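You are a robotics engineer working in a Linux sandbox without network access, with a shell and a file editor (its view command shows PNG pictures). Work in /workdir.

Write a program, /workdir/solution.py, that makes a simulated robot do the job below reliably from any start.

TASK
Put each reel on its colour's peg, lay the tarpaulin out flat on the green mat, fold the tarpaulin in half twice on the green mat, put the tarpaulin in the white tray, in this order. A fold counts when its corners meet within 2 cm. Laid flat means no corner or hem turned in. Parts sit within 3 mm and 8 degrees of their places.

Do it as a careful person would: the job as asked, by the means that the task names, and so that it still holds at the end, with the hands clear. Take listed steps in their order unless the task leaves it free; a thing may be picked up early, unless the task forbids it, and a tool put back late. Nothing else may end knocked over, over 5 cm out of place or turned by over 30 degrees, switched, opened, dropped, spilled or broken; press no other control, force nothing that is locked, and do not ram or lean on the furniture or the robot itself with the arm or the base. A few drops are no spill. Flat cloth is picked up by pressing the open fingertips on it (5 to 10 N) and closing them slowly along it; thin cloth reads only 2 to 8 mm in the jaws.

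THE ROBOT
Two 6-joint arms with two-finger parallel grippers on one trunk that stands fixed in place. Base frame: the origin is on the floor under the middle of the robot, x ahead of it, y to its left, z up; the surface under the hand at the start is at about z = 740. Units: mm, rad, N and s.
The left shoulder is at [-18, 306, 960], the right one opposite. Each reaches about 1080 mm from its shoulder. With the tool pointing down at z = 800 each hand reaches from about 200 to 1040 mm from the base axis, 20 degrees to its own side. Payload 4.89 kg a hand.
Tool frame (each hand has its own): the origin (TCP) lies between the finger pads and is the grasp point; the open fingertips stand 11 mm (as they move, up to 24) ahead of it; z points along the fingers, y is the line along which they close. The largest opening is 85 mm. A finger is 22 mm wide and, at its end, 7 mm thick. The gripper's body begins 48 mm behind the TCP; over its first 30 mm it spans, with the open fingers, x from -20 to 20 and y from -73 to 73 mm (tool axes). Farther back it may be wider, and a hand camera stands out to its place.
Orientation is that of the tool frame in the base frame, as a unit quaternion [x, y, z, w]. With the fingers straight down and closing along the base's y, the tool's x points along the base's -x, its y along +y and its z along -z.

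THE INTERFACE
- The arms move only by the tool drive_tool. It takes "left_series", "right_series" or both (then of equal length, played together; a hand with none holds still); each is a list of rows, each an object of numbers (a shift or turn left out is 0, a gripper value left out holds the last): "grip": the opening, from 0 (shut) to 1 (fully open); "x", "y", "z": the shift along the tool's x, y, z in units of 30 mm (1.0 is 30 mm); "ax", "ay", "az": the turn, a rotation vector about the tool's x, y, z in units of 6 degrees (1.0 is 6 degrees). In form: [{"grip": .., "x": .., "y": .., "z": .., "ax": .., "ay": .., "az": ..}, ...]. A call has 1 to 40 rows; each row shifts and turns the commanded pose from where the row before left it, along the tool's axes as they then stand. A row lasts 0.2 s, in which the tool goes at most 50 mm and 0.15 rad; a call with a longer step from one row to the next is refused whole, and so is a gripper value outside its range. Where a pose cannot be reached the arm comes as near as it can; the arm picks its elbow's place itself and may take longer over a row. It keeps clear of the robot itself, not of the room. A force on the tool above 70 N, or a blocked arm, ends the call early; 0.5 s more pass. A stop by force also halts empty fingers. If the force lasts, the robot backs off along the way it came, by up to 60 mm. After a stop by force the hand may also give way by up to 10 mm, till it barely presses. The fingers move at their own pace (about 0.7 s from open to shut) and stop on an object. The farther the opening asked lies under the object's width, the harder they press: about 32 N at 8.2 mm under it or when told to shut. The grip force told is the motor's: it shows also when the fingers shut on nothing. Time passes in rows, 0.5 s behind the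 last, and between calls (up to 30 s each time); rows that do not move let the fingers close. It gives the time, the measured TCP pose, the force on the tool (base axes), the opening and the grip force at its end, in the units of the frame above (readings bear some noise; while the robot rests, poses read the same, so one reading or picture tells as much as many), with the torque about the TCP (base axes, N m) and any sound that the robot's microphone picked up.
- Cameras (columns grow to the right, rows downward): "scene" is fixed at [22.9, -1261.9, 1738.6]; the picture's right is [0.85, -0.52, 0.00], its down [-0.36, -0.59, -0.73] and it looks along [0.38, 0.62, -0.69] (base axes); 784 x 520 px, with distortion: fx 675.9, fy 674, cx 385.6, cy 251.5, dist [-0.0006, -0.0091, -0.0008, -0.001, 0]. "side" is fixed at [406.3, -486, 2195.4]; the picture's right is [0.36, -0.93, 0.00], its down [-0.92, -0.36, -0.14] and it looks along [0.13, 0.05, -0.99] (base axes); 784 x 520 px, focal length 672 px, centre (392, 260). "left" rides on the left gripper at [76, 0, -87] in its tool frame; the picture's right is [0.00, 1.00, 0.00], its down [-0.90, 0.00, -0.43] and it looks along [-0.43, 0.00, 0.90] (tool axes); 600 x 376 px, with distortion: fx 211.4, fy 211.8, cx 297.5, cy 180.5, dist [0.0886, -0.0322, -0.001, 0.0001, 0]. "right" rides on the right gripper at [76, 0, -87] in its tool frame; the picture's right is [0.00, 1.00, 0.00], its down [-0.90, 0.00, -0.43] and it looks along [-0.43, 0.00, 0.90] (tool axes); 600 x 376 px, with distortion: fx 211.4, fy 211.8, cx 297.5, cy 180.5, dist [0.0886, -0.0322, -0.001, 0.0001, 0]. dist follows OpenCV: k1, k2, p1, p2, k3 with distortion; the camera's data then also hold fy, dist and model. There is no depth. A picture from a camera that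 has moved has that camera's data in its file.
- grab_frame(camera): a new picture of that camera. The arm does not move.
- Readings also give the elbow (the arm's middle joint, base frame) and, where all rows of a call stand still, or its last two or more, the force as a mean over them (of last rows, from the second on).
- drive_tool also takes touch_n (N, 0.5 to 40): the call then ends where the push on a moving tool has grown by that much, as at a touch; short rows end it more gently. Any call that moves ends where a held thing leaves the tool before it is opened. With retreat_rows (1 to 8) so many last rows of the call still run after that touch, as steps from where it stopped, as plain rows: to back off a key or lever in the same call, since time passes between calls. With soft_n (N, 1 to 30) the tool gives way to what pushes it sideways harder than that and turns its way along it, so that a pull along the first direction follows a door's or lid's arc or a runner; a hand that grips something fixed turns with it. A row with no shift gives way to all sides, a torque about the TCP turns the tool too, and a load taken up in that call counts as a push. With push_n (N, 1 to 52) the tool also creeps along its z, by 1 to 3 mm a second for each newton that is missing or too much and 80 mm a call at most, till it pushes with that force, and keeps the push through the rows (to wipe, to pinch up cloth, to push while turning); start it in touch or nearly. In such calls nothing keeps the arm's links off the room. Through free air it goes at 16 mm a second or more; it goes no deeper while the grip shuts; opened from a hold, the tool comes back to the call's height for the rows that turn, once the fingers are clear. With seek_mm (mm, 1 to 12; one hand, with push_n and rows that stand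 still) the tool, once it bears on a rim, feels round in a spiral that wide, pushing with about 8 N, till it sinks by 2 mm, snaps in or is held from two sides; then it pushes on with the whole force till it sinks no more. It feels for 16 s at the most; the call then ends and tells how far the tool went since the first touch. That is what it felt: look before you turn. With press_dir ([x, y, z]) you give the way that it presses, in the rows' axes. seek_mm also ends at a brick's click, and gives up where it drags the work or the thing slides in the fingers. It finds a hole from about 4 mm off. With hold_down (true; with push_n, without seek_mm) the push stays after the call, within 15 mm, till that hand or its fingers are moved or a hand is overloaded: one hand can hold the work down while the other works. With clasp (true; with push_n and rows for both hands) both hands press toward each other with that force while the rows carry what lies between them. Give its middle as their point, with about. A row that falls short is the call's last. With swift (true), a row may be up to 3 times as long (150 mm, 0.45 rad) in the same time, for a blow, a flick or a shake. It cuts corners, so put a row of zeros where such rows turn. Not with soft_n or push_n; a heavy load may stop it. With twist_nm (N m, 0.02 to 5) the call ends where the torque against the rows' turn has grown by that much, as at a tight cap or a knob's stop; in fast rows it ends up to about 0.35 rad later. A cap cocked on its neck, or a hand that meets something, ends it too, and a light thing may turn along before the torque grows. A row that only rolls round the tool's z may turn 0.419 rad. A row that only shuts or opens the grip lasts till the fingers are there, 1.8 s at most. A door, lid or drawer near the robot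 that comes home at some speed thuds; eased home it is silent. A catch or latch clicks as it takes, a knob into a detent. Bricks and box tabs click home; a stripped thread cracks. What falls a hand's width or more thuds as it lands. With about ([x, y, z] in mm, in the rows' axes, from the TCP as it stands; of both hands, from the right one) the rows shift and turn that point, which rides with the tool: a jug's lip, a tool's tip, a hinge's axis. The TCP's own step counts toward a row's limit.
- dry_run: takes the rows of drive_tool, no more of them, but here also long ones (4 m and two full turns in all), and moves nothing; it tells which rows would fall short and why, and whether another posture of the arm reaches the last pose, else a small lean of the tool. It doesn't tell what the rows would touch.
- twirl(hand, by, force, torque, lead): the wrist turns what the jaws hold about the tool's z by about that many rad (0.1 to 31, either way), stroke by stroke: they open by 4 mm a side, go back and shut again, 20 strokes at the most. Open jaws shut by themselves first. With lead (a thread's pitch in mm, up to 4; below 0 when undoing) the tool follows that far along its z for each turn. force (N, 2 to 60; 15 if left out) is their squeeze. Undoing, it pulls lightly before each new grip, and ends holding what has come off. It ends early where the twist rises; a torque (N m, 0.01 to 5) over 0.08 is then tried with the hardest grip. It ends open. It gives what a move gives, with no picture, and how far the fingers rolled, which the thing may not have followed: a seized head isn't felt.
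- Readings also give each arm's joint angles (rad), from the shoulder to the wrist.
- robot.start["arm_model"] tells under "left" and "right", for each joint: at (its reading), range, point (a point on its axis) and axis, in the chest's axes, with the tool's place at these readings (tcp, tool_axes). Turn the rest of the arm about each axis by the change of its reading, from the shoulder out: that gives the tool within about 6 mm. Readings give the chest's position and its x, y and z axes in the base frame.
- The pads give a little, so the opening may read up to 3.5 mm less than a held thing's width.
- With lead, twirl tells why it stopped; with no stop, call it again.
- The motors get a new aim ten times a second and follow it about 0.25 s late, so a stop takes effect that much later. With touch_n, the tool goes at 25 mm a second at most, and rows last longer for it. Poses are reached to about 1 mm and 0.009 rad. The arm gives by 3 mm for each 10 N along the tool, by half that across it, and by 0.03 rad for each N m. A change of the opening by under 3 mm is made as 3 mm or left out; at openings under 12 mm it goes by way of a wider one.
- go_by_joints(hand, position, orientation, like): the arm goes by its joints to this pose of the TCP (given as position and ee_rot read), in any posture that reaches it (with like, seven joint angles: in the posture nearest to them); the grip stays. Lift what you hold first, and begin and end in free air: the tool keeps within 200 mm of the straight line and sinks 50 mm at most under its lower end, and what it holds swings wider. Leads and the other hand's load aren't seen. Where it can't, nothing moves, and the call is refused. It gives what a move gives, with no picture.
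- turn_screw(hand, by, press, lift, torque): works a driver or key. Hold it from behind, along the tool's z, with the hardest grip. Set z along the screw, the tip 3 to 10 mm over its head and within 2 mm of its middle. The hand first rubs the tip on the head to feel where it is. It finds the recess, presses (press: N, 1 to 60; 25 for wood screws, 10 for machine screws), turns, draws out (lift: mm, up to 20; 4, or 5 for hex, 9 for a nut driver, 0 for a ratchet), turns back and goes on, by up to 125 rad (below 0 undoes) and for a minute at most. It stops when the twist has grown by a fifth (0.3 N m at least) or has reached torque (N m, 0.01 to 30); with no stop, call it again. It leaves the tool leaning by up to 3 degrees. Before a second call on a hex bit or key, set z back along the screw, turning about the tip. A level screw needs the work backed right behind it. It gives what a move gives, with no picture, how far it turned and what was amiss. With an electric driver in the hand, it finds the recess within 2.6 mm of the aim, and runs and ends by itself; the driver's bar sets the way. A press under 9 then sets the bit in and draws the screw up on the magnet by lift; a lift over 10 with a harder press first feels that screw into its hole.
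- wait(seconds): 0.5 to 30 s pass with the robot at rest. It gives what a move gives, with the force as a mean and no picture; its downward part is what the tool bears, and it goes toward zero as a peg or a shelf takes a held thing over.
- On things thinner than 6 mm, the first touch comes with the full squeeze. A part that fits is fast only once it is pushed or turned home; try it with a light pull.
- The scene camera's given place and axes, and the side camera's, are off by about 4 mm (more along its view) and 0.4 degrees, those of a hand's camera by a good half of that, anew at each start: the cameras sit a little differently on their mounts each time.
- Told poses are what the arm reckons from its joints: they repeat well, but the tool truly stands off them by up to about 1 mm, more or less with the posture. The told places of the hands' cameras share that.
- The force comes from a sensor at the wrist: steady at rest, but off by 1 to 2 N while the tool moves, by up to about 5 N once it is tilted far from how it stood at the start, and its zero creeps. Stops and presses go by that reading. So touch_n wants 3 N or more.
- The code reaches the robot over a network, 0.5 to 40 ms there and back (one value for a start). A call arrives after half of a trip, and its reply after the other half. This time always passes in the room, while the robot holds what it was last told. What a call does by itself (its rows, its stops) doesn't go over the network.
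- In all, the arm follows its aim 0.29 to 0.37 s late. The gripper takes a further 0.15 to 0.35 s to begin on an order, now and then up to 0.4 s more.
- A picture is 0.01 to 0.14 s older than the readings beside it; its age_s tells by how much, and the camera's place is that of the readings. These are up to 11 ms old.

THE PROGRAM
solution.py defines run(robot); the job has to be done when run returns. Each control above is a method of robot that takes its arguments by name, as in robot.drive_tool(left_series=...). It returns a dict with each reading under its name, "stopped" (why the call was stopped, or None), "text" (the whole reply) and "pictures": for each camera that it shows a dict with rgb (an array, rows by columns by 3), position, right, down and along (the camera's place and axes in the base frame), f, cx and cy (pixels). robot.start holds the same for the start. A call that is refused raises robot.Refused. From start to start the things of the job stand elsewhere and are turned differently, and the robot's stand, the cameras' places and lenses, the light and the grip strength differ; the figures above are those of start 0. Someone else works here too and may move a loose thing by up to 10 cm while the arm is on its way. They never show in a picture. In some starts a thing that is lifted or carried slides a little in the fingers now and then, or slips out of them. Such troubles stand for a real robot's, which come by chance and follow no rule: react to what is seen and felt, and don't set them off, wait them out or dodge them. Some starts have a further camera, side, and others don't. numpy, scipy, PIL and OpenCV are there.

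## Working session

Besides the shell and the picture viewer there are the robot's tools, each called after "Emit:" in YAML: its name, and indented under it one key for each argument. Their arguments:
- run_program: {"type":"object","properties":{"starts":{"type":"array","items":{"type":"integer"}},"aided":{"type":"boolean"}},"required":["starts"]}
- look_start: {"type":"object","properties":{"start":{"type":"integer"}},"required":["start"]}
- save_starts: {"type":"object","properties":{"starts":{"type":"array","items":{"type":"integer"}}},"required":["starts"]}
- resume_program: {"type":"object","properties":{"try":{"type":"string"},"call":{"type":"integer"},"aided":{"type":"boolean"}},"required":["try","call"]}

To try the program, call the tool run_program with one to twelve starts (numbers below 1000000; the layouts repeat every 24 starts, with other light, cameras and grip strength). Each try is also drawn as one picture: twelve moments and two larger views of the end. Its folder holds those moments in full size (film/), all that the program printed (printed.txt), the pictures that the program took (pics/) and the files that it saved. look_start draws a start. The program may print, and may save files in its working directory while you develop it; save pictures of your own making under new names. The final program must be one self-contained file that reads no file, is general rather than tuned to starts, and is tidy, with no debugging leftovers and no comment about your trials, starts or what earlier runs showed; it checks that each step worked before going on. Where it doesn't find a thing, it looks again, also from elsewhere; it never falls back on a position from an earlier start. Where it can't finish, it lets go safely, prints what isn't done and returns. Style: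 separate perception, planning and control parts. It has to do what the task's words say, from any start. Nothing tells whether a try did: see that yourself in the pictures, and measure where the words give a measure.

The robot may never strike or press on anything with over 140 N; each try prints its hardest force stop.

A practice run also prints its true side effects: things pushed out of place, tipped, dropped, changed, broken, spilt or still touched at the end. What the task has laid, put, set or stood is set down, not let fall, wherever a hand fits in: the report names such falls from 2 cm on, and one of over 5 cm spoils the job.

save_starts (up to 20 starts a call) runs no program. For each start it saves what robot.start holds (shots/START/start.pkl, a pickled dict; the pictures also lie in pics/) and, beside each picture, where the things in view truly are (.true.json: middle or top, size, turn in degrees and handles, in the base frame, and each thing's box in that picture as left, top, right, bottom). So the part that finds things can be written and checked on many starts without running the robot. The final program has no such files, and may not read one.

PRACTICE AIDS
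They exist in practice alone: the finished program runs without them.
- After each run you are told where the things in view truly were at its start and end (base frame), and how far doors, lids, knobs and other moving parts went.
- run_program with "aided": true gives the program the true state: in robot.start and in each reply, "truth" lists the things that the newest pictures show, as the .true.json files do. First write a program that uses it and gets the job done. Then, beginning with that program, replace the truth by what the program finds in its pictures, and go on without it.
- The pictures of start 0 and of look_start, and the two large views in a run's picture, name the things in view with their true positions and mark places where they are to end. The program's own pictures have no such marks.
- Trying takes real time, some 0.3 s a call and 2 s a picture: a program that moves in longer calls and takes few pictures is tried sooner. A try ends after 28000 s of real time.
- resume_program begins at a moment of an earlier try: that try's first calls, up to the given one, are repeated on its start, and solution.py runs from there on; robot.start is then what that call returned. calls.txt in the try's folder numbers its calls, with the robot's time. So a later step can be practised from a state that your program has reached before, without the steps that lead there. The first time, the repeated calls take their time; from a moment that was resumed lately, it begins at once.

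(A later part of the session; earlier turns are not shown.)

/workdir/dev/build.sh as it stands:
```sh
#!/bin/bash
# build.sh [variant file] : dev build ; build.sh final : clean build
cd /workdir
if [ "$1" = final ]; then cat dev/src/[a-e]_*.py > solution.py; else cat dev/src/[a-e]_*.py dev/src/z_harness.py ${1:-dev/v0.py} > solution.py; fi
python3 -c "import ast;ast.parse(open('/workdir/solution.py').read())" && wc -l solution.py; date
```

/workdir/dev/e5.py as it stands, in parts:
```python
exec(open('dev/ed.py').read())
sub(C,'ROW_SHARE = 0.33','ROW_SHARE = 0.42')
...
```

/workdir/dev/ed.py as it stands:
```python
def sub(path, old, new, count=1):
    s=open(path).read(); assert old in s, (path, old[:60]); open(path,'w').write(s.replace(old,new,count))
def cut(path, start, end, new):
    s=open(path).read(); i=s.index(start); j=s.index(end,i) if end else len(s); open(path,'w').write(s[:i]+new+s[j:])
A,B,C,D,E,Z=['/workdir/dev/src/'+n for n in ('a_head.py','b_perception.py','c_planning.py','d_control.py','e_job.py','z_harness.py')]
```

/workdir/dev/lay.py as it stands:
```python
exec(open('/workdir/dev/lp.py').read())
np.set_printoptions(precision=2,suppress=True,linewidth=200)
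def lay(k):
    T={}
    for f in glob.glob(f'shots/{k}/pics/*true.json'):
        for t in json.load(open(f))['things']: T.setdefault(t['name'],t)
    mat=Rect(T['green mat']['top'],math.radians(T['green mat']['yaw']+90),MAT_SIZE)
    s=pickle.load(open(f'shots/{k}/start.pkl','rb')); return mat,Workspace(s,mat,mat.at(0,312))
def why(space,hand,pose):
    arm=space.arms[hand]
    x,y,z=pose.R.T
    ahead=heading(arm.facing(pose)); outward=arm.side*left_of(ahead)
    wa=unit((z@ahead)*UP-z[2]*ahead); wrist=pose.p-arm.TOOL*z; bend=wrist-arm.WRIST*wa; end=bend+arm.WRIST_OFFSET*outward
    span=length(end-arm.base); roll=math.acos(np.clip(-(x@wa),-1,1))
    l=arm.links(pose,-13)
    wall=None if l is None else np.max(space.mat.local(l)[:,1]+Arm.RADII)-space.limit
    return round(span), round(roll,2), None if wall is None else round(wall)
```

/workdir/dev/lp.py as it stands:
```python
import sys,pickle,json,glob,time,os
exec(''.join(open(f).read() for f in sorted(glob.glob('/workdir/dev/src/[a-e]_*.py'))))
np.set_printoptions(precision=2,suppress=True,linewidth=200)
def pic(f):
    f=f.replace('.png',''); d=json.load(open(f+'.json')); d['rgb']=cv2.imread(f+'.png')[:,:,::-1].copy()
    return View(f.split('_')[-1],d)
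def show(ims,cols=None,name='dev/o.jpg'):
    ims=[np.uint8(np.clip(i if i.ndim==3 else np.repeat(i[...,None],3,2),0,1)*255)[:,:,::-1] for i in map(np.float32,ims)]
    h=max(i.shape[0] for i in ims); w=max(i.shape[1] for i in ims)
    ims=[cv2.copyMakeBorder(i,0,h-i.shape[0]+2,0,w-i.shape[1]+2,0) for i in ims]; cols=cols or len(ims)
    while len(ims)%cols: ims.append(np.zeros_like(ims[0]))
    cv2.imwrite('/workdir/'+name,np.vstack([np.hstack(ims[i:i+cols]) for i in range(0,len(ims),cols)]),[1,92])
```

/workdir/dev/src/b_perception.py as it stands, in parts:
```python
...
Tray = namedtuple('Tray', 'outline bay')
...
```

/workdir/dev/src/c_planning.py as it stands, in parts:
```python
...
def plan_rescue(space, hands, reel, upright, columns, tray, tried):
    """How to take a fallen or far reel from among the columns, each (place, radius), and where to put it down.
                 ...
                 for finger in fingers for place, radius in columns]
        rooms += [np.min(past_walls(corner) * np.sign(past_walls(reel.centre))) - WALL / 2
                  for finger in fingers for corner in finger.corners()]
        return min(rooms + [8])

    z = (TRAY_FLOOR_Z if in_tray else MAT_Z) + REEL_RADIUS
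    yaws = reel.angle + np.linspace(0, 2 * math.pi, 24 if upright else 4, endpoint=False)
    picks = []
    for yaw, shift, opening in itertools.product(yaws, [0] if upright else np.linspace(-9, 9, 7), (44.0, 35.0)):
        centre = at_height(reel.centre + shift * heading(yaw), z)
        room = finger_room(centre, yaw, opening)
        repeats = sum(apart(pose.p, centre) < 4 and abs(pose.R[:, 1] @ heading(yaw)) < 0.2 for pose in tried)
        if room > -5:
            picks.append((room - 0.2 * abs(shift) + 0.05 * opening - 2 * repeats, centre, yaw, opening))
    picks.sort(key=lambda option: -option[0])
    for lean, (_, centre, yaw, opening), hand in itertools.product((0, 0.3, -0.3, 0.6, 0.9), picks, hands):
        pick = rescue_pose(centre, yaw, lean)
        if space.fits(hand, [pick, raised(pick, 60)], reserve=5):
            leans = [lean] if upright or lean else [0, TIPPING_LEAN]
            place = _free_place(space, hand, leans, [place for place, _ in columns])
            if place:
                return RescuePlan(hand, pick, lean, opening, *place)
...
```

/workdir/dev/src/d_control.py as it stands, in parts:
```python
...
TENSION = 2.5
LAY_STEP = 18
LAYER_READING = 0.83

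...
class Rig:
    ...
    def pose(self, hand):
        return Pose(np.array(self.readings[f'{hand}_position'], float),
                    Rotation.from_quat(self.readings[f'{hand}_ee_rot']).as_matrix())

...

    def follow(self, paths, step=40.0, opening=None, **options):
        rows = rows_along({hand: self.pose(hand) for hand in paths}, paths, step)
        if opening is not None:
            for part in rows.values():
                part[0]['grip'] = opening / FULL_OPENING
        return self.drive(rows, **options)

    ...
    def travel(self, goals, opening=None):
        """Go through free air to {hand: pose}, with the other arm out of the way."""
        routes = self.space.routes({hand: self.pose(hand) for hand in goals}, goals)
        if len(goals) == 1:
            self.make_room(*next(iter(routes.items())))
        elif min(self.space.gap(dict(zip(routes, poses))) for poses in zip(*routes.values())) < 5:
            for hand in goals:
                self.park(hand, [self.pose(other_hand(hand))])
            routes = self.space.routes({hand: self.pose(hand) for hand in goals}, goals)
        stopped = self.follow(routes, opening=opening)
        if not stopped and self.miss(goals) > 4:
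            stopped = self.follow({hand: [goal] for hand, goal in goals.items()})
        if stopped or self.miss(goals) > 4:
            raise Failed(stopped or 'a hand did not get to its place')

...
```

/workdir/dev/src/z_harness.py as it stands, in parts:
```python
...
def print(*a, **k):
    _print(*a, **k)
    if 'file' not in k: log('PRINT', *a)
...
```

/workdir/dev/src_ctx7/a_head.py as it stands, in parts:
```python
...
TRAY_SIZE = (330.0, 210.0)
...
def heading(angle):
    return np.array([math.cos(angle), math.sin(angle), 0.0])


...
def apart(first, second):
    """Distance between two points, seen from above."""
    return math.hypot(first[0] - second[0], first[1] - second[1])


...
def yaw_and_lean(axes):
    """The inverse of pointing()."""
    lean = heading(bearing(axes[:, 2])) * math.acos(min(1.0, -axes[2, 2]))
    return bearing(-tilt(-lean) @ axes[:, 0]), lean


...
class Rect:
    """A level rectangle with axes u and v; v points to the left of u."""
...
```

```bash
cd /workdir; grep -A6 -E "^TAKE left \[ ?45" runs/039_start56/log.txt | sed 's/array//g' | grep -E "TAKE|touch_n" | cut -c1-260; ls runs/039_start56/pics | head -60 | tr '\n' ' '
```

```text
TAKE left [ 451.1 -150.5  775.5] -165.0 true [[452.0, -151.0, 758.0]]
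  #35 t67.2 r111 4 rows {'touch_n': 8} ('l', [451.2, -150.6, 792.6], [0.3, 0.4, 1.7], 35.6) STOP stopped in row 4 (left hand): the force on the tool changed by as much as was asked; the commanded pose now lies on the row's line, as far along as th
TAKE left [ 451.2 -150.6  775.5] -165.0 true [[452.0, -151.0, 758.0]]
  #43 t84.4 r135 4 rows {'touch_n': 8} ('l', [451.2, -150.3, 792.9], [-0.3, 0.1, 1.4], 35.3) STOP stopped in row 4 (left hand): the force on the tool changed by as much as was asked; the commanded pose now lies on the row's line, as far along as th
TAKE left [ 451.1 -150.5  775.5] 30.0 true [[452.0, -151.0, 758.0]]
  #51 t98.8 r157 4 rows {'touch_n': 8} ('l', [450.9, -150.3, 792.8], [0.1, 0.0, 1.5], 35.6) STOP stopped in row 4 (left hand): the force on the tool changed by as much as was asked; the commanded pose now lies on the row's line, as far along as th
TAKE left [ 450.9 -150.6  775.5] 30.0 true [[452.0, -151.0, 758.0]]
  #59 t110.8 r174 4 rows {'touch_n': 8} ('l', [450.7, -150.7, 792.7], [-0.2, 0.1, 1.7], 35.3) STOP stopped in row 4 (left hand): the force on the tool changed by as much as was asked; the commanded pose now lies on the row's line, as far along as th
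TAKE left [ 450.8 -150.7  775.5] 165.0 true [[452.0, -151.0, 758.0]]
  #67 t126.5 r197 4 rows {'touch_n': 8} ('l', [451.4, -150.7, 797.0], [0.2, 0.1, 0.9], 44.3) STOP stopped in row 4 (left hand): the force on the tool changed by as much as was asked; the commanded pose now lies on the row's line, as far along as th
TAKE left [ 450.9 -150.6  775.5] 15.0 true [[452.0, -151.0, 758.0]]
  #75 t141.6 r222 4 rows {'touch_n': 8} ('l', [451.2, -150.5, 792.7], [-0.4, 0.3, 1.7], 34.9) STOP stopped in row 4 (left hand): the force on the tool changed by as much as was asked; the commanded pose now lies on the row's line, as far along as th
TAKE left [ 450.7 -150.8  775.5] 0.0 true [[451.0, -151.0, 758.0]]
  #83 t152.9 r240 4 rows {'touch_n': 8} ('l', [450.7, -151.1, 797.3], [0.0, 0.0, 1.5], 44.3) STOP stopped in row 3 (left hand): the force on the tool changed by as much as was asked; the commanded pose now lies on the row's line, as far along as th
000_left.json 000_left.png 000_right.json 000_right.png 000_scene.json 000_scene.png 000_side.json 000_side.png 003_left.json 003_left.png 006_right.json 006_right.png 008_right.json 008_right.png 011_right.json 011_right.png 013_right.json 013_right.png 017_left.json 017_left.png 020_left.json 020_left.png 022_left.json 022_left.png 025_left.json 025_left.png 028_left.json 028_left.png 035_scene.json 035_scene.png 038_left.json 038_left.png 041_left.json 041_left.png 049_left.json 049_left.png 051_left.json 051_left.png 059_left.json 059_left.png 061_left.json 061_left.png 069_left.json 069_left.png 071_left.json 071_left.png 078_left.json 078_left.png 081_left.json 081_left.png 089_left.json 089_left.png 091_left.json 091_left.png 098_left.json 098_left.png 100_left.json 100_left.png 108_left.json 108_left.png 
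```

```bash
cd /workdir; cat > /tmp/e.py <<'EOF'
exec(open('dev/ed.py').read())
sub(C,"""    for yaw, shift, opening in itertools.product(yaws, [0] if upright else np.linspace(-9, 9, 7), (44.0, 35.0)):""",
"""    for yaw, shift, opening in itertools.product(yaws, np.linspace(-9, 9, 7), (44.0, 35.0)):""")
sub(C,"""        repeats = sum(apart(pose.p, centre) < 4 and abs(pose.R[:, 1] @ heading(yaw)) < 0.2 for pose in tried)""",
"""        repeats = sum(apart(pose.p, centre) < 5 and abs(pose.R[:, 1] @ heading(yaw)) < 0.4 for pose in tried)""")
sub(C,"0.05 * opening - 2 * repeats","0.05 * opening - 4 * repeats")
sub(D,"""        stopped = self.follow(routes, opening=opening)
""","""        laden = opening is None and any(map(self.holds_reel, goals))
        stopped = self.follow(routes, CARRY_STEP if laden else FREE_STEP, opening)
""")
sub(D,"def follow(self, paths, step=40.0,","def follow(self, paths, step=FREE_STEP,")
sub(D,"LAY_STEP = 18\n","FREE_STEP = 40.0\nCARRY_STEP = 20.0\nLAY_STEP = 18.0\n")
EOF
python3 /tmp/e.py; cat > /tmp/t.py <<'EOF'
exec(open('/workdir/dev/lay.py').read())
mat,space=lay(8)
pegs=[np.array([439.7,y,745]) for y in (-267.9,-218.9,-169.8,-120.7)]
tray=Tray(Rect((564.7,-194.3),0.0,TRAY_SIZE),None)
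tried=[]
for i in range(6):
    t=time.time()
    p=plan_rescue(space,['left','right'],Rect((451.1,-150.5),0.0,(29,29)),True,[(q,5.0) for q in pegs],tray,tried)
    tried.append(p.pick); print(p.pick.p,round(math.degrees(yaw_and_lean(p.pick.R)[0])),p.opening,p.lean,round(time.time()-t,2))
EOF
python3 /tmp/t.py
```

```text
[ 444.74 -156.86  775.5 ] 45 35.0 0 0.11
[ 460.1 -150.5  775.5] 0 44.0 0 0.12
[ 451.1 -150.5  775.5] -150 35.0 0 0.12
[ 446.6  -142.71  775.5 ] 120 35.0 0 0.12
[ 444.74 -156.86  775.5 ] 45 35.0 0 0.12
[ 451.1 -150.5  775.5] 90 35.0 0 0.12
```

```bash
cd /workdir; cat > /tmp/e.py <<'EOF'
exec(open('dev/ed.py').read())
sub(C,"""    for yaw, shift, opening in itertools.product(yaws, np.linspace(-9, 9, 7), (44.0, 35.0)):""",
"""    for yaw, shift, opening in itertools.product(yaws, np.linspace(-1, 1, 7) * (7 if upright else 9), (44.0, 35.0)):""")
EOF
python3 /tmp/e.py; python3 /tmp/t.py; dev/build.sh
```

```text
[ 446.15 -155.45  775.5 ] 45 35.0 0 0.12
[ 458.1 -150.5  775.5] 0 44.0 0 0.12
[ 451.1 -150.5  775.5] -150 35.0 0 0.12
[ 447.6  -144.44  775.5 ] 120 35.0 0 0.12
[ 451.1 -150.5  775.5] 90 35.0 0 0.12
[ 446.15 -155.45  775.5 ] 45 35.0 0 0.12
1889 solution.py
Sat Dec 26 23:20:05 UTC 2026
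```

Emit:
run_program:
  starts: [962,963,965,966,968,969,970,971,973,977,979,983]

```text
start 962: the program ran to its end; ended at 304 s after 166 calls; force stops 0; side effects: none; picture: runs/040_start962/film.png
truly, at the start (base frame, mm): red strap reel middle [742.0, 225.0, 755.0], turned -7.0 degrees; yellow strap reel middle [786.0, 170.0, 755.0], turned -126.0 degrees; green strap reel middle [670.0, 137.0, 755.0], turned -120.0 degrees; black strap reel middle [819.0, 83.0, 755.0], turned 10.0 degrees; tarpaulin middle [671.0, 569.0, 741.0], its own corners [[862.0, 699.0, 742.0], [511.0, 699.0, 743.0], [483.0, 449.0, 741.0], [843.0, 431.0, 743.0]], 100% lying open; green mat top [710.0, 240.0, 742.0], turned -90.0 degrees; white tray top [753.0, -95.0, 745.0], turned -90.0 degrees; white tray middle [715.0, -95.0, 758.0], turned -90.0 degrees; spare servo middle [632.0, -255.0, 750.0], turned -82.0 degrees; bearing packet middle [740.0, -255.0, 749.0], turned -96.0 degrees; spares box left front ear middle [625.0, -337.0, 741.0], turned to -0.0 degrees (shut 90.0, open 0.0); spares box left side middle [714.0, -337.0, 741.0], turned to -0.0 degrees (shut 90.0, open 0.0); spares box left back ear middle [802.0, -337.0, 741.0], turned to 0.0 degrees (shut 90.0, open 0.0); spares box left lid wing middle [892.0, -347.0, 741.0], turned to 0.0 degrees (shut 90.0, open 0.0)
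truly, at the end (base frame, mm): red strap reel middle [589.0, -22.0, 758.0], turned -8.0 degrees; yellow strap reel middle [590.0, -71.0, 758.0], turned -126.0 degrees; green strap reel middle [589.0, -121.0, 758.0], turned -121.0 degrees; black strap reel middle [589.0, -170.0, 758.0], turned 10.0 degrees; tarpaulin middle [751.0, -93.0, 751.0], its own corners [[693.0, -4.0, 750.0], [694.0, -11.0, 749.0], [694.0, -7.0, 747.0], [689.0, -10.0, 746.0]], 27% lying open; green mat top [710.0, 240.0, 742.0], turned -90.0 degrees; white tray top [753.0, -95.0, 745.0], turned -90.0 degrees; spare servo middle [632.0, -255.0, 750.0], turned -82.0 degrees; spares box left front ear middle [625.0, -337.0, 741.0], turned to -0.0 degrees (shut 90.0, open 0.0); spares box inner wall middle [566.0, -450.0, 741.0], turned to -0.0 degrees (shut 90.0, open 0.0); spares box wall top middle [595.0, -450.0, 741.0], turned to -0.0 degrees (shut 90.0, open 0.0); spares box front wall middle [625.0, -450.0, 741.0], turned to -0.0 degrees (shut 90.0, open 0.0); spares box left side middle [714.0, -337.0, 741.0], turned to -0.0 degrees (shut 90.0, open 0.0); bearing packet middle [740.0, -255.0, 749.0], turned -96.0 degrees; white tray middle [715.0, -95.0, 758.0], turned -90.0 degrees
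truly, parts that move: spares box left front ear turns from 90 (shut) to 0 (open) degrees: -0 at the start, -0 to -0 on the way, -0 at the end; spares box left side turns from 90 (shut) to 0 (open) degrees: -0 at the start, -0 to -0 on the way, -0 at the end; spares box left back ear turns from 90 (shut) to 0 (open) degrees: 0 at the start, 0 to 0 on the way, 0 at the end; spares box left lid wing turns from 90 (shut) to 0 (open) degrees: 0 at the start, 0 to 0 on the way, 0 at the end; spares box inner wall turns from 90 (shut) to 0 (open) degrees: -0 at the start, -0 to -0 on the way, -0 at the end; spares box wall top turns from 90 (shut) to 0 (open) degrees: -0 at the start, -0 to -0 on the way, -0 at the end; spares box front wall turns from 90 (shut) to 0 (open) degrees: -0 at the start, -0 to -0 on the way, -0 at the end; spares box back wall turns from 90 (shut) to 0 (open) degrees: -0 at the start, -0 to -0 on the way, -0 at the end
Done.

start 963: the program ran to its end; ended at 352 s after 195 calls; force stops 0; side effects: none; picture: runs/040_start963/film.png
truly, at the start (base frame, mm): red strap reel middle [677.0, 112.0, 755.0], turned 63.0 degrees; yellow strap reel middle [624.0, 169.0, 755.0], turned -133.0 degrees; green strap reel middle [589.0, 241.0, 755.0], turned 76.0 degrees; black strap reel middle [775.0, 118.0, 755.0], turned 178.0 degrees; tarpaulin middle [674.0, 570.0, 742.0], its own corners [[857.0, 699.0, 756.0], [510.0, 698.0, 743.0], [493.0, 439.0, 742.0], [854.0, 442.0, 744.0]], 100% lying open; green mat top [710.0, 240.0, 742.0], turned -90.0 degrees; white tray top [753.0, -95.0, 745.0], turned -90.0 degrees; white tray middle [715.0, -95.0, 758.0], turned -90.0 degrees; spare servo middle [633.0, -254.0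, 750.0], turned -82.0 degrees; bearing packet middle [740.0, -255.0, 749.0], turned -96.0 degrees
truly, at the end (base frame, mm): red strap reel middle [590.0, -21.0, 758.0], turned 71.0 degrees; yellow strap reel middle [590.0, -71.0, 758.0], turned -133.0 degrees; green strap reel middle [590.0, -120.0, 758.0], turned 76.0 degrees; black strap reel middle [590.0, -169.0, 758.0], turned 178.0 degrees; tarpaulin middle [752.0, -94.0, 751.0], its own corners [[688.0, -5.0, 751.0], [689.0, -10.0, 749.0], [688.0, -7.0, 748.0], [691.0, -12.0, 746.0]], 26% lying open; green mat top [710.0, 240.0, 742.0], turned -90.0 degrees; white tray top [753.0, -95.0, 745.0], turned -90.0 degrees; spare servo middle [633.0, -254.0, 750.0], turned -82.0 degrees; spares box left front ear middle [625.0, -337.0, 741.0], turned to -0.0 degrees (shut 90.0, open 0.0); spares box inner wall middle [566.0, -450.0, 741.0], turned to -0.0 degrees (shut 90.0, open 0.0); spares box wall top middle [595.0, -450.0, 741.0], turned to -0.0 degrees (shut 90.0, open 0.0); spares box front wall middle [625.0, -450.0, 741.0], turned to -0.0 degrees (shut 90.0, open 0.0); spares box left side middle [714.0, -337.0, 741.0], turned to -0.0 degrees (shut 90.0, open 0.0); bearing packet middle [740.0, -255.0, 749.0], turned -96.0 degrees; white tray middle [715.0, -95.0, 758.0], turned -90.0 degrees
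truly, parts that move: spares box left front ear turns from 90 (shut) to 0 (open) degrees: -0 at the start, -0 to -0 on the way, -0 at the end; spares box inner wall turns from 90 (shut) to 0 (open) degrees: -0 at the start, -0 to -0 on the way, -0 at the end; spares box left side turns from 90 (shut) to 0 (open) degrees: -0 at the start, -0 to -0 on the way, -0 at the end; spares box wall top turns from 90 (shut) to 0 (open) degrees: -0 at the start, -0 to -0 on the way, -0 at the end; spares box front wall turns from 90 (shut) to 0 (open) degrees: -0 at the start, -0 to -0 on the way, -0 at the end; spares box left back ear turns from 90 (shut) to 0 (open) degrees: 0 at the start, 0 to 0 on the way, 0 at the end; spares box left lid wing turns from 90 (shut) to 0 (open) degrees: 0 at the start, 0 to 0 on the way, 0 at the end; spares box right front ear turns from 90 (shut) to 0 (open) degrees: -0 at the start, -0 to -0 on the way, -0 at the end
The red reel: stopped in row 4 (left hand): the held thing left the tool; the commanded pose is now the measured one.
The red reel: stopped in row 4 (left hand): the held thing left the tool; the commanded pose is now the measured one.
The red reel: the fingers missed it.
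Done.

start 965: the program ran to its end; ended at 317 s after 168 calls; force stops 0; side effects: none; picture: runs/040_start965/film.png
truly, at the start (base frame, mm): red strap reel middle [605.0, 229.0, 755.0], turned 138.0 degrees; yellow strap reel middle [571.0, 157.0, 755.0], turned -148.0 degrees; green strap reel middle [695.0, 210.0, 755.0], turned -138.0 degrees; black strap reel middle [743.0, 138.0, 755.0], turned 52.0 degrees; tarpaulin middle [664.0, 613.0, 741.0], its own corners [[843.0, 749.0, 758.0], [490.0, 748.0, 739.0], [485.0, 478.0, 744.0], [846.0, 488.0, 742.0]], 100% lying open; green mat top [660.0, 290.0, 742.0], turned -90.0 degrees; white tray top [703.0, -45.0, 745.0], turned -90.0 degrees; white tray middle [665.0, -45.0, 758.0], turned -90.0 degrees; spare servo middle [582.0, -205.0, 750.0], turned -82.0 degrees; bearing packet middle [690.0, -205.0, 749.0], turned -96.0 degrees; spares box left front ear middle [575.0, -287.0, 741.0], turned to -0.0 degrees (shut 90.0, open 0.0); spares box left side middle [664.0, -287.0, 741.0], turned to -0.0 degrees (shut 90.0, open 0.0); spares box left back ear middle [752.0, -287.0, 741.0], turned to 0.0 degrees (shut 90.0, open 0.0); spares box left lid wing middle [842.0, -297.0, 741.0], turned to 0.0 degrees (shut 90.0, open 0.0); spares box front wall middle [575.0, -400.0, 741.0], turned to -0.0 degrees (shut 90.0, open 0.0); spares box wall top middle [545.0, -400.0, 741.0], turned to -0.0 degrees (shut 90.0, open 0.0)
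truly, at the end (base frame, mm): red strap reel middle [541.0, 28.0, 758.0], turned 137.0 degrees; yellow strap reel middle [540.0, -20.0, 758.0], turned -148.0 degrees; green strap reel middle [541.0, -70.0, 758.0], turned -138.0 degrees; black strap reel middle [541.0, -119.0, 758.0], turned 51.0 degrees; tarpaulin middle [699.0, -42.0, 752.0], its own corners [[638.0, 46.0, 752.0], [636.0, 39.0, 751.0], [637.0, 41.0, 749.0], [641.0, 37.0, 746.0]], 25% lying open; green mat top [660.0, 290.0, 742.0], turned -90.0 degrees; white tray top [703.0, -45.0, 745.0], turned -90.0 degrees; spares box left front ear middle [575.0, -287.0, 741.0], turned to -0.0 degrees (shut 90.0, open 0.0); spares box inner wall middle [516.0, -400.0, 741.0], turned to -0.0 degrees (shut 90.0, open 0.0); spare servo middle [582.0, -205.0, 750.0], turned -82.0 degrees; spares box wall top middle [545.0, -400.0, 741.0], turned to -0.0 degrees (shut 90.0, open 0.0); spares box front wall middle [575.0, -400.0, 741.0], turned to -0.0 degrees (shut 90.0, open 0.0); spares box left side middle [664.0, -287.0, 741.0], turned to -0.0 degrees (shut 90.0, open 0.0); bearing packet middle [690.0, -205.0, 749.0], turned -96.0 degrees; spares box middle [664.0, -400.0, 741.0], turned -90.0 degrees; spares box right front ear middle [575.0, -513.0, 741.0], turned to -0.0 degrees (shut 90.0, open 0.0)
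truly, parts that move: spares box left front ear turns from 90 (shut) to 0 (open) degrees: -0 at the start, -0 to -0 on the way, -0 at the end; spares box left side turns from 90 (shut) to 0 (open) degrees: -0 at the start, -0 to -0 on the way, -0 at the end; spares box left back ear turns from 90 (shut) to 0 (open) degrees: 0 at the start, 0 to 0 on the way, 0 at the end; spares box left lid wing turns from 90 (shut) to 0 (open) degrees: 0 at the start, 0 to 0 on the way, 0 at the end; spares box front wall turns from 90 (shut) to 0 (open) degrees: -0 at the start, -0 to -0 on the way, -0 at the end; spares box wall top turns from 90 (shut) to 0 (open) degrees: -0 at the start, -0 to -0 on the way, -0 at the end; spares box inner wall turns from 90 (shut) to 0 (open) degrees: -0 at the start, -0 to -0 on the way, -0 at the end; spares box right front ear turns from 90 (shut) to 0 (open) degrees: -0 at the start, -0 to -0 on the way, -0 at the end
Done.

start 966: the program ran to its end; ended at 301 s after 163 calls; force stops 0; side effects: none; picture: runs/040_start966/film.png
truly, at the start (base frame, mm): red strap reel middle [785.0, 91.0, 755.0], turned -55.0 degrees; yellow strap reel middle [732.0, 235.0, 755.0], turned -132.0 degrees; green strap reel middle [707.0, 154.0, 755.0], turned -127.0 degrees; black strap reel middle [874.0, 143.0, 755.0], turned -52.0 degrees; tarpaulin middle [765.0, 554.0, 741.0], its own corners [[952.0, 693.0, 736.0], [592.0, 693.0, 737.0], [583.0, 423.0, 744.0], [944.0, 424.0, 743.0]], 100% lying open; green mat top [760.0, 240.0, 742.0], turned -90.0 degrees; white tray top [803.0, -95.0, 745.0], turned -90.0 degrees; white tray middle [765.0, -95.0, 758.0], turned -90.0 degrees; spare servo middle [682.0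, -255.0, 750.0], turned -82.0 degrees
truly, at the end (base frame, mm): red strap reel middle [640.0, -21.0, 758.0], turned -54.0 degrees; yellow strap reel middle [640.0, -70.0, 758.0], turned -133.0 degrees; green strap reel middle [641.0, -119.0, 758.0], turned -137.0 degrees; black strap reel middle [639.0, -168.0, 758.0], turned -51.0 degrees; tarpaulin middle [796.0, -92.0, 752.0], its own corners [[736.0, -4.0, 752.0], [735.0, -12.0, 751.0], [736.0, -6.0, 750.0], [733.0, -10.0, 746.0]], 27% lying open; green mat top [760.0, 240.0, 742.0], turned -90.0 degrees; white tray top [803.0, -95.0, 745.0], turned -90.0 degrees; spare servo middle [682.0, -255.0, 750.0], turned -82.0 degrees; spares box left front ear middle [675.0, -337.0, 741.0], turned to -0.0 degrees (shut 90.0, open 0.0); spares box inner wall middle [616.0, -450.0, 741.0], turned to -0.0 degrees (shut 90.0, open 0.0); spares box wall top middle [645.0, -450.0, 741.0], turned to -0.0 degrees (shut 90.0, open 0.0); spares box front wall middle [675.0, -450.0, 741.0], turned to -0.0 degrees (shut 90.0, open 0.0); spares box left side middle [764.0, -337.0, 741.0], turned to -0.0 degrees (shut 90.0, open 0.0)
truly, parts that move: spares box left front ear turns from 90 (shut) to 0 (open) degrees: -0 at the start, -0 to -0 on the way, -0 at the end; spares box left side turns from 90 (shut) to 0 (open) degrees: -0 at the start, -0 to -0 on the way, -0 at the end; spares box inner wall turns from 90 (shut) to 0 (open) degrees: -0 at the start, -0 to -0 on the way, -0 at the end; spares box wall top turns from 90 (shut) to 0 (open) degrees: -0 at the start, -0 to -0 on the way, -0 at the end; spares box front wall turns from 90 (shut) to 0 (open) degrees: -0 at the start, -0 to -0 on the way, -0 at the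 end; spares box left back ear turns from 90 (shut) to 0 (open) degrees: 0 at the start, 0 to 0 on the way, 0 at the end; spares box left lid wing turns from 90 (shut) to 0 (open) degrees: 0 at the start, 0 to 0 on the way, 0 at the end; spares box back wall turns from 90 (shut) to 0 (open) degrees: -0 at the start, -0 to -0 on the way, -0 at the end
Done.

start 968: the program ran to its end; ended at 321 s after 165 calls; force stops 0; side effects: none; picture: runs/040_start968/film.png
truly, at the start (base frame, mm): red strap reel middle [565.0, 49.0, 755.0], turned -35.0 degrees; yellow strap reel middle [624.0, 29.0, 755.0], turned 26.0 degrees; green strap reel middle [508.0, 63.0, 755.0], turned -41.0 degrees; black strap reel middle [523.0, 128.0, 755.0], turned -4.0 degrees; tarpaulin middle [512.0, 473.0, 741.0], its own corners [[688.0, 595.0, 727.0], [359.0, 597.0, 713.0], [326.0, 350.0, 738.0], [687.0, 341.0, 744.0]], 98% lying open; green mat top [560.0, 140.0, 742.0], turned -90.0 degrees; white tray top [603.0, -195.0, 745.0], turned -90.0 degrees; white tray middle [565.0, -195.0, 758.0], turned -90.0 degrees; bearing packet middle [590.0, -355.0, 749.0], turned -96.0 degrees; spare servo middle [482.0, -355.0, 750.0], turned -82.0 degrees; spares box left side middle [564.0, -437.0, 741.0], turned to -0.0 degrees (shut 90.0, open 0.0); spares box left front ear middle [475.0, -437.0, 741.0], turned to -0.0 degrees (shut 90.0, open 0.0); spares box left back ear middle [652.0, -437.0, 741.0], turned to 0.0 degrees (shut 90.0, open 0.0)
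truly, at the end (base frame, mm): red strap reel middle [439.0, -121.0, 758.0], turned -35.0 degrees; yellow strap reel middle [440.0, -170.0, 758.0], turned -19.0 degrees; green strap reel middle [439.0, -220.0, 758.0], turned -86.0 degrees; black strap reel middle [439.0, -269.0, 758.0], turned -4.0 degrees; tarpaulin middle [596.0, -189.0, 752.0], its own corners [[540.0, -102.0, 751.0], [540.0, -110.0, 749.0], [541.0, -102.0, 748.0], [531.0, -105.0, 746.0]], 27% lying open; green mat top [560.0, 140.0, 742.0], turned -90.0 degrees; white tray top [603.0, -195.0, 745.0], turned -90.0 degrees; spares box left front ear middle [475.0, -437.0, 741.0], turned to -0.0 degrees (shut 90.0, open 0.0); spare servo middle [482.0, -355.0, 750.0], turned -82.0 degrees; spares box front wall middle [475.0, -550.0, 741.0], turned to -0.0 degrees (shut 90.0, open 0.0); spares box wall top middle [445.0, -550.0, 741.0], turned to -0.0 degrees (shut 90.0, open 0.0); spares box left side middle [564.0, -437.0, 741.0], turned to -0.0 degrees (shut 90.0, open 0.0); spares box inner wall middle [416.0, -550.0, 741.0], turned to -0.0 degrees (shut 90.0, open 0.0); spares box middle [564.0, -550.0, 741.0], turned -90.0 degrees; bearing packet middle [590.0, -355.0, 749.0], turned -96.0 degrees; spares box left back ear middle [652.0, -437.0, 741.0], turned to 0.0 degrees (shut 90.0, open 0.0)
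truly, parts that move: spares box left side turns from 90 (shut) to 0 (open) degrees: -0 at the start, -0 to -0 on the way, -0 at the end; spares box left front ear turns from 90 (shut) to 0 (open) degrees: -0 at the start, -0 to -0 on the way, -0 at the end; spares box left back ear turns from 90 (shut) to 0 (open) degrees: 0 at the start, 0 to 0 on the way, 0 at the end; spares box inner wall turns from 90 (shut) to 0 (open) degrees: -0 at the start, -0 to -0 on the way, -0 at the end; spares box wall top turns from 90 (shut) to 0 (open) degrees: -0 at the start, -0 to -0 on the way, -0 at the end; spares box front wall turns from 90 (shut) to 0 (open) degrees: -0 at the start, -0 to -0 on the way, -0 at the end; spares box left lid wing turns from 90 (shut) to 0 (open) degrees: 0 at the start, 0 to 0 on the way, 0 at the end; spares box right front ear turns from 90 (shut) to 0 (open) degrees: -0 at the start, -0 to -0 on the way, -0 at the end
Done.

start 969: the program ran to its end; ended at 355 s after 192 calls; force stops 0; side effects: none; picture: runs/040_start969/film.png
truly, at the start (base frame, mm): red strap reel middle [661.0, 23.0, 755.0], turned -153.0 degrees; yellow strap reel middle [770.0, 134.0, 755.0], turned 167.0 degrees; green strap reel middle [615.0, 103.0, 755.0], turned 127.0 degrees; black strap reel middle [768.0, -3.0, 755.0], turned 47.0 degrees; tarpaulin middle [662.0, 459.0, 741.0], its own corners [[853.0, 591.0, 736.0], [494.0, 596.0, 734.0], [476.0, 336.0, 740.0], [836.0, 325.0, 743.0]], 100% lying open; green mat top [710.0, 140.0, 742.0], turned -90.0 degrees; white tray top [753.0, -195.0, 745.0], turned -90.0 degrees; white tray middle [715.0, -195.0, 758.0], turned -90.0 degrees; spare servo middle [632.0,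 -355.0, 750.0], turned -82.0 degrees
truly, at the end (base frame, mm): red strap reel middle [590.0, -122.0, 758.0], turned -153.0 degrees; yellow strap reel middle [589.0, -171.0, 758.0], turned 167.0 degrees; green strap reel middle [590.0, -219.0, 758.0], turned 127.0 degrees; black strap reel middle [590.0, -268.0, 758.0], turned 47.0 degrees; tarpaulin middle [748.0, -193.0, 753.0], its own corners [[693.0, -103.0, 749.0], [692.0, -112.0, 749.0], [688.0, -109.0, 746.0], [699.0, -114.0, 746.0]], 23% lying open; green mat top [710.0, 140.0, 742.0], turned -90.0 degrees; white tray top [753.0, -195.0, 745.0], turned -90.0 degrees; spare servo middle [632.0, -355.0, 750.0], turned -82.0 degrees; spares box left front ear middle [625.0, -437.0, 741.0], turned to -0.0 degrees (shut 90.0, open 0.0); spares box inner wall middle [566.0, -550.0, 741.0], turned to -0.0 degrees (shut 90.0, open 0.0); spares box wall top middle [595.0, -550.0, 741.0], turned to -0.0 degrees (shut 90.0, open 0.0); spares box front wall middle [625.0, -550.0, 741.0], turned to -0.0 degrees (shut 90.0, open 0.0); spares box left side middle [714.0, -437.0, 741.0], turned to -0.0 degrees (shut 90.0, open 0.0); bearing packet middle [740.0, -355.0, 749.0], turned -96.0 degrees; white tray middle [715.0, -195.0, 758.0], turned -90.0 degrees; spares box middle [714.0, -550.0, 741.0], turned -90.0 degrees
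truly, parts that move: spares box left front ear turns from 90 (shut) to 0 (open) degrees: -0 at the start, -0 to -0 on the way, -0 at the end; spares box left side turns from 90 (shut) to 0 (open) degrees: -0 at the start, -0 to -0 on the way, -0 at the end; spares box inner wall turns from 90 (shut) to 0 (open) degrees: -0 at the start, -0 to -0 on the way, -0 at the end; spares box wall top turns from 90 (shut) to 0 (open) degrees: -0 at the start, -0 to -0 on the way, -0 at the end; spares box front wall turns from 90 (shut) to 0 (open) degrees: -0 at the start, -0 to -0 on the way, -0 at the end; spares box left back ear turns from 90 (shut) to 0 (open) degrees: 0 at the start, 0 to 0 on the way, 0 at the end; spares box left lid wing turns from 90 (shut) to 0 (open) degrees: 0 at the start, 0 to 0 on the way, 0 at the end; spares box right front ear turns from 90 (shut) to 0 (open) degrees: -0 at the start, -0 to -0 on the way, -0 at the end
The black reel: the fingers missed it.
Done.

start 970: the program ran to its end; ended at 356 s after 193 calls; force stops 0; side effects: none; picture: runs/040_start970/film.png
truly, at the start (base frame, mm): red strap reel middle [689.0, 93.0, 755.0], turned 13.0 degrees; yellow strap reel middle [779.0, 223.0, 755.0], turned -94.0 degrees; green strap reel middle [794.0, 128.0, 755.0], turned 144.0 degrees; black strap reel middle [714.0, 148.0, 755.0], turned -67.0 degrees; tarpaulin middle [719.0, 521.0, 741.0], its own corners [[893.0, 642.0, 715.0], [558.0, 648.0, 764.0], [538.0, 392.0, 745.0], [899.0, 396.0, 743.0]], 98% lying open; green mat top [710.0, 190.0, 742.0], turned -90.0 degrees; white tray top [753.0, -145.0, 745.0], turned -90.0 degrees; white tray middle [715.0, -145.0, 758.0], turned -90.0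 degrees; spare servo middle [632.0, -305.0, 750.0], turned -82.0 degrees; bearing packet middle [740.0, -305.0, 749.0], turned -96.0 degrees; spares box left front ear middle [625.0, -387.0, 741.0], turned to -0.0 degrees (shut 90.0, open 0.0)
truly, at the end (base frame, mm): red strap reel middle [590.0, -72.0, 758.0], turned 13.0 degrees; yellow strap reel middle [589.0, -120.0, 758.0], turned -105.0 degrees; green strap reel middle [589.0, -169.0, 758.0], turned 139.0 degrees; black strap reel middle [589.0, -218.0, 758.0], turned -68.0 degrees; tarpaulin middle [749.0, -144.0, 753.0], its own corners [[692.0, -57.0, 748.0], [691.0, -64.0, 748.0], [688.0, -60.0, 746.0], [701.0, -65.0, 746.0]], 25% lying open; green mat top [710.0, 190.0, 742.0], turned -90.0 degrees; white tray top [753.0, -145.0, 745.0], turned -90.0 degrees; spare servo middle [632.0, -305.0, 750.0], turned -82.0 degrees; spares box left front ear middle [625.0, -387.0, 741.0], turned to -0.0 degrees (shut 90.0, open 0.0); spares box inner wall middle [566.0, -500.0, 741.0], turned to -0.0 degrees (shut 90.0, open 0.0); spares box wall top middle [595.0, -500.0, 741.0], turned to -0.0 degrees (shut 90.0, open 0.0); spares box front wall middle [625.0, -500.0, 741.0], turned to -0.0 degrees (shut 90.0, open 0.0); spares box left side middle [714.0, -387.0, 741.0], turned to -0.0 degrees (shut 90.0, open 0.0); bearing packet middle [740.0, -305.0, 749.0], turned -96.0 degrees; spares box middle [714.0, -500.0, 741.0], turned -90.0 degrees; spares box right front ear middle [625.0, -613.0, 741.0], turned to -0.0 degrees (shut 90.0, open 0.0)
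truly, parts that move: spares box left front ear turns from 90 (shut) to 0 (open) degrees: -0 at the start, -0 to -0 on the way, -0 at the end; spares box left side turns from 90 (shut) to 0 (open) degrees: -0 at the start, -0 to -0 on the way, -0 at the end; spares box inner wall turns from 90 (shut) to 0 (open) degrees: -0 at the start, -0 to -0 on the way, -0 at the end; spares box wall top turns from 90 (shut) to 0 (open) degrees: -0 at the start, -0 to -0 on the way, -0 at the end; spares box front wall turns from 90 (shut) to 0 (open) degrees: -0 at the start, -0 to -0 on the way, -0 at the end; spares box left back ear turns from 90 (shut) to 0 (open) degrees: 0 at the start, 0 to 0 on the way, 0 at the end; spares box left lid wing turns from 90 (shut) to 0 (open) degrees: 0 at the start, 0 to 0 on the way, 0 at the end; spares box right front ear turns from 90 (shut) to 0 (open) degrees: -0 at the start, -0 to -0 on the way, -0 at the end
The green reel: stopped in row 4 (left hand): the held thing left the tool; the commanded pose is now the measured one.
The yellow reel: stopped in row 15 (left hand): the held thing left the tool; the commanded pose is now the measured one.
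The yellow reel: stopped in row 5 (left hand): the held thing left the tool; the commanded pose is now the measured one.
Done.

start 971: the program ran to its end; ended at 309 s after 164 calls; force stops 0; side effects: none; picture: runs/040_start971/film.png
truly, at the start (base frame, mm): red strap reel middle [861.0, 227.0, 755.0], turned 114.0 degrees; yellow strap reel middle [831.0, 55.0, 755.0], turned -160.0 degrees; green strap reel middle [770.0, 235.0, 755.0], turned -39.0 degrees; black strap reel middle [821.0, 147.0, 755.0], turned 113.0 degrees; tarpaulin middle [860.0, 553.0, 741.0], its own corners [[1050.0, 689.0, 740.0], [690.0, 696.0, 736.0], [675.0, 426.0, 744.0], [1036.0, 419.0, 741.0]], 100% lying open; green mat top [810.0, 240.0, 742.0], turned -90.0 degrees; white tray top [853.0, -95.0, 745.0], turned -90.0 degrees; spare servo middle [732.0, -255.0, 750.0], turned -82.0 degrees; white tray middle [815.0, -95.0, 758.0], turned -90.0 degrees; spares box left front ear middle [725.0, -337.0, 741.0], turned to -0.0 degrees (shut 90.0, open 0.0); bearing packet middle [840.0, -255.0, 749.0], turned -96.0 degrees; spares box left side middle [814.0, -337.0, 741.0], turned to -0.0 degrees (shut 90.0, open 0.0)
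truly, at the end (base frame, mm): red strap reel middle [690.0, -22.0, 758.0], turned 114.0 degrees; yellow strap reel middle [690.0, -70.0, 758.0], turned -161.0 degrees; green strap reel middle [691.0, -119.0, 758.0], turned -40.0 degrees; black strap reel middle [691.0, -168.0, 758.0], turned 112.0 degrees; tarpaulin middle [852.0, -93.0, 750.0], its own corners [[792.0, -5.0, 751.0], [790.0, -11.0, 750.0], [781.0, -7.0, 749.0], [790.0, -8.0, 746.0]], 27% lying open; green mat top [810.0, 240.0, 742.0], turned -90.0 degrees; white tray top [853.0, -95.0, 745.0], turned -90.0 degrees; spare servo middle [732.0, -255.0, 750.0], turned -82.0 degrees; spares box inner wall middle [666.0, -450.0, 741.0], turned to -0.0 degrees (shut 90.0, open 0.0); spares box left front ear middle [725.0, -337.0, 741.0], turned to -0.0 degrees (shut 90.0, open 0.0); spares box wall top middle [695.0, -450.0, 741.0], turned to -0.0 degrees (shut 90.0, open 0.0); spares box front wall middle [725.0, -450.0, 741.0], turned to -0.0 degrees (shut 90.0, open 0.0)
truly, parts that move: spares box left front ear turns from 90 (shut) to 0 (open) degrees: -0 at the start, -0 to -0 on the way, -0 at the end; spares box left side turns from 90 (shut) to 0 (open) degrees: -0 at the start, -0 to -0 on the way, -0 at the end; spares box inner wall turns from 90 (shut) to 0 (open) degrees: -0 at the start, -0 to -0 on the way, -0 at the end; spares box wall top turns from 90 (shut) to 0 (open) degrees: -0 at the start, -0 to -0 on the way, -0 at the end; spares box front wall turns from 90 (shut) to 0 (open) degrees: -0 at the start, -0 to -0 on the way, -0 at the end; spares box left back ear turns from 90 (shut) to 0 (open) degrees: 0 at the start, 0 to 0 on the way, 0 at the end; spares box left lid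 wing turns from 90 (shut) to 0 (open) degrees: 0 at the start, 0 to 0 on the way, 0 at the end; spares box back wall turns from 90 (shut) to 0 (open) degrees: -0 at the start, -0 to -0 on the way, -0 at the end
Done.

start 973: the program ran to its end; ended at 271 s after 154 calls; force stops 0; side effects: none; picture: runs/040_start973/film.png
truly, at the start (base frame, mm): red strap reel middle [660.0, 205.0, 755.0], turned 90.0 degrees; yellow strap reel middle [652.0, 109.0, 755.0], turned -106.0 degrees; green strap reel middle [771.0, 179.0, 755.0], turned -19.0 degrees; black strap reel middle [606.0, 184.0, 755.0], turned 129.0 degrees; tarpaulin middle [683.0, 506.0, 741.0], its own corners [[875.0, 639.0, 739.0], [516.0, 649.0, 744.0], [497.0, 382.0, 744.0], [857.0, 369.0, 741.0]], 100% lying open; green mat top [660.0, 190.0, 742.0], turned -90.0 degrees; white tray top [703.0, -145.0, 745.0], turned -90.0 degrees; white tray middle [665.0, -145.0, 758.0], turned -90.0 degrees; spare servo middle [582.0, -305.0, 750.0], turned -82.0 degrees; bearing packet middle [690.0, -305.0, 749.0], turned -96.0 degrees
truly, at the end (base frame, mm): red strap reel middle [539.0, -72.0, 758.0], turned 90.0 degrees; yellow strap reel middle [540.0, -121.0, 758.0], turned -106.0 degrees; green strap reel middle [539.0, -169.0, 758.0], turned -19.0 degrees; black strap reel middle [540.0, -218.0, 758.0], turned 173.0 degrees; tarpaulin middle [640.0, 107.0, 746.0], its own corners [[569.0, 192.0, 748.0], [573.0, 187.0, 747.0], [569.0, 191.0, 745.0], [579.0, 187.0, 743.0]], 26% lying open; green mat top [660.0, 190.0, 742.0], turned -90.0 degrees; white tray top [703.0, -145.0, 745.0], turned -90.0 degrees; spares box inner wall middle [516.0, -500.0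, 741.0], turned to -0.0 degrees (shut 90.0, open 0.0); spares box left front ear middle [575.0, -387.0, 741.0], turned to -0.0 degrees (shut 90.0, open 0.0); spares box wall top middle [545.0, -500.0, 741.0], turned to -0.0 degrees (shut 90.0, open 0.0); spare servo middle [582.0, -305.0, 750.0], turned -82.0 degrees; spares box front wall middle [575.0, -500.0, 741.0], turned to -0.0 degrees (shut 90.0, open 0.0); spares box left side middle [664.0, -387.0, 741.0], turned to -0.0 degrees (shut 90.0, open 0.0); spares box middle [664.0, -500.0, 741.0], turned -90.0 degrees; spares box right front ear middle [575.0, -613.0, 741.0], turned to -0.0 degrees (shut 90.0, open 0.0); bearing packet middle [690.0, -305.0, 749.0], turned -96.0 degrees
truly, parts that move: spares box left front ear turns from 90 (shut) to 0 (open) degrees: -0 at the start, -0 to -0 on the way, -0 at the end; spares box left side turns from 90 (shut) to 0 (open) degrees: -0 at the start, -0 to -0 on the way, -0 at the end; spares box inner wall turns from 90 (shut) to 0 (open) degrees: -0 at the start, -0 to -0 on the way, -0 at the end; spares box wall top turns from 90 (shut) to 0 (open) degrees: -0 at the start, -0 to -0 on the way, -0 at the end; spares box front wall turns from 90 (shut) to 0 (open) degrees: -0 at the start, -0 to -0 on the way, -0 at the end; spares box left back ear turns from 90 (shut) to 0 (open) degrees: 0 at the start, 0 to 0 on the way, 0 at the end; spares box left lid wing turns from 90 (shut) to 0 (open) degrees: 0 at the start, 0 to 0 on the way, 0 at the end; spares box right front ear turns from 90 (shut) to 0 (open) degrees: -0 at the start, -0 to -0 on the way, -0 at the end
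Stopped: the tray was not found.
Not done: the tarpaulin in the tray.

start 977: the program ran to its end; ended at 313 s after 165 calls; force stops 0; side effects: none; picture: runs/040_start977/film.png
truly, at the start (base frame, mm): red strap reel middle [600.0, 162.0, 755.0], turned 170.0 degrees; yellow strap reel middle [698.0, 241.0, 755.0], turned 16.0 degrees; green strap reel middle [717.0, 327.0, 755.0], turned 137.0 degrees; black strap reel middle [621.0, 108.0, 755.0], turned 75.0 degrees; tarpaulin middle [681.0, 608.0, 741.0], its own corners [[861.0, 749.0, 755.0], [505.0, 743.0, 737.0], [503.0, 473.0, 744.0], [863.0, 484.0, 741.0]], 100% lying open; green mat top [660.0, 290.0, 742.0], turned -90.0 degrees; white tray top [703.0, -45.0, 745.0], turned -90.0 degrees; white tray middle [665.0, -45.0, 758.0], turned -90.0 degrees; spare servo middle [582.0, -205.0, 750.0], turned -82.0 degrees; bearing packet middle [690.0, -205.0, 749.0], turned -96.0 degrees; spares box left front ear middle [575.0, -287.0, 741.0], turned to -0.0 degrees (shut 90.0, open 0.0); spares box left side middle [664.0, -287.0, 741.0], turned to -0.0 degrees (shut 90.0, open 0.0)
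truly, at the end (base frame, mm): red strap reel middle [540.0, 28.0, 758.0], turned 167.0 degrees; yellow strap reel middle [540.0, -21.0, 758.0], turned 15.0 degrees; green strap reel middle [540.0, -70.0, 758.0], turned 137.0 degrees; black strap reel middle [539.0, -118.0, 758.0], turned 105.0 degrees; tarpaulin middle [700.0, -43.0, 753.0], its own corners [[640.0, 46.0, 749.0], [641.0, 40.0, 747.0], [643.0, 44.0, 747.0], [655.0, 38.0, 746.0]], 25% lying open; green mat top [660.0, 290.0, 742.0], turned -90.0 degrees; white tray top [703.0, -45.0, 745.0], turned -90.0 degrees; spares box left front ear middle [575.0, -287.0, 741.0], turned to -0.0 degrees (shut 90.0, open 0.0); spares box inner wall middle [516.0, -400.0, 741.0], turned to -0.0 degrees (shut 90.0, open 0.0); spare servo middle [582.0, -205.0, 750.0], turned -82.0 degrees; spares box wall top middle [545.0, -400.0, 741.0], turned to -0.0 degrees (shut 90.0, open 0.0); spares box front wall middle [575.0, -400.0, 741.0], turned to -0.0 degrees (shut 90.0, open 0.0); spares box left side middle [664.0, -287.0, 741.0], turned to -0.0 degrees (shut 90.0, open 0.0); bearing packet middle [690.0, -205.0, 749.0], turned -96.0 degrees; spares box middle [664.0, -400.0, 741.0], turned -90.0 degrees; spares box right front ear middle [575.0, -513.0, 741.0], turned to -0.0 degrees (shut 90.0, open 0.0)
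truly, parts that move: spares box left front ear turns from 90 (shut) to 0 (open) degrees: -0 at the start, -0 to -0 on the way, -0 at the end; spares box left side turns from 90 (shut) to 0 (open) degrees: -0 at the start, -0 to -0 on the way, -0 at the end; spares box inner wall turns from 90 (shut) to 0 (open) degrees: -0 at the start, -0 to -0 on the way, -0 at the end; spares box wall top turns from 90 (shut) to 0 (open) degrees: -0 at the start, -0 to -0 on the way, -0 at the end; spares box front wall turns from 90 (shut) to 0 (open) degrees: -0 at the start, -0 to -0 on the way, -0 at the end; spares box left back ear turns from 90 (shut) to 0 (open) degrees: 0 at the start, 0 to 0 on the way, 0 at the end; spares box left lid wing turns from 90 (shut) to 0 (open) degrees: 0 at the start, 0 to 0 on the way, 0 at the end; spares box right side turns from 90 (shut) to 0 (open) degrees: -0 at the start, -0 to -0 on the way, -0 at the end
Done.

start 979: the program ran to its end; ended at 315 s after 168 calls; force stops 0; side effects: none; picture: runs/040_start979/film.png
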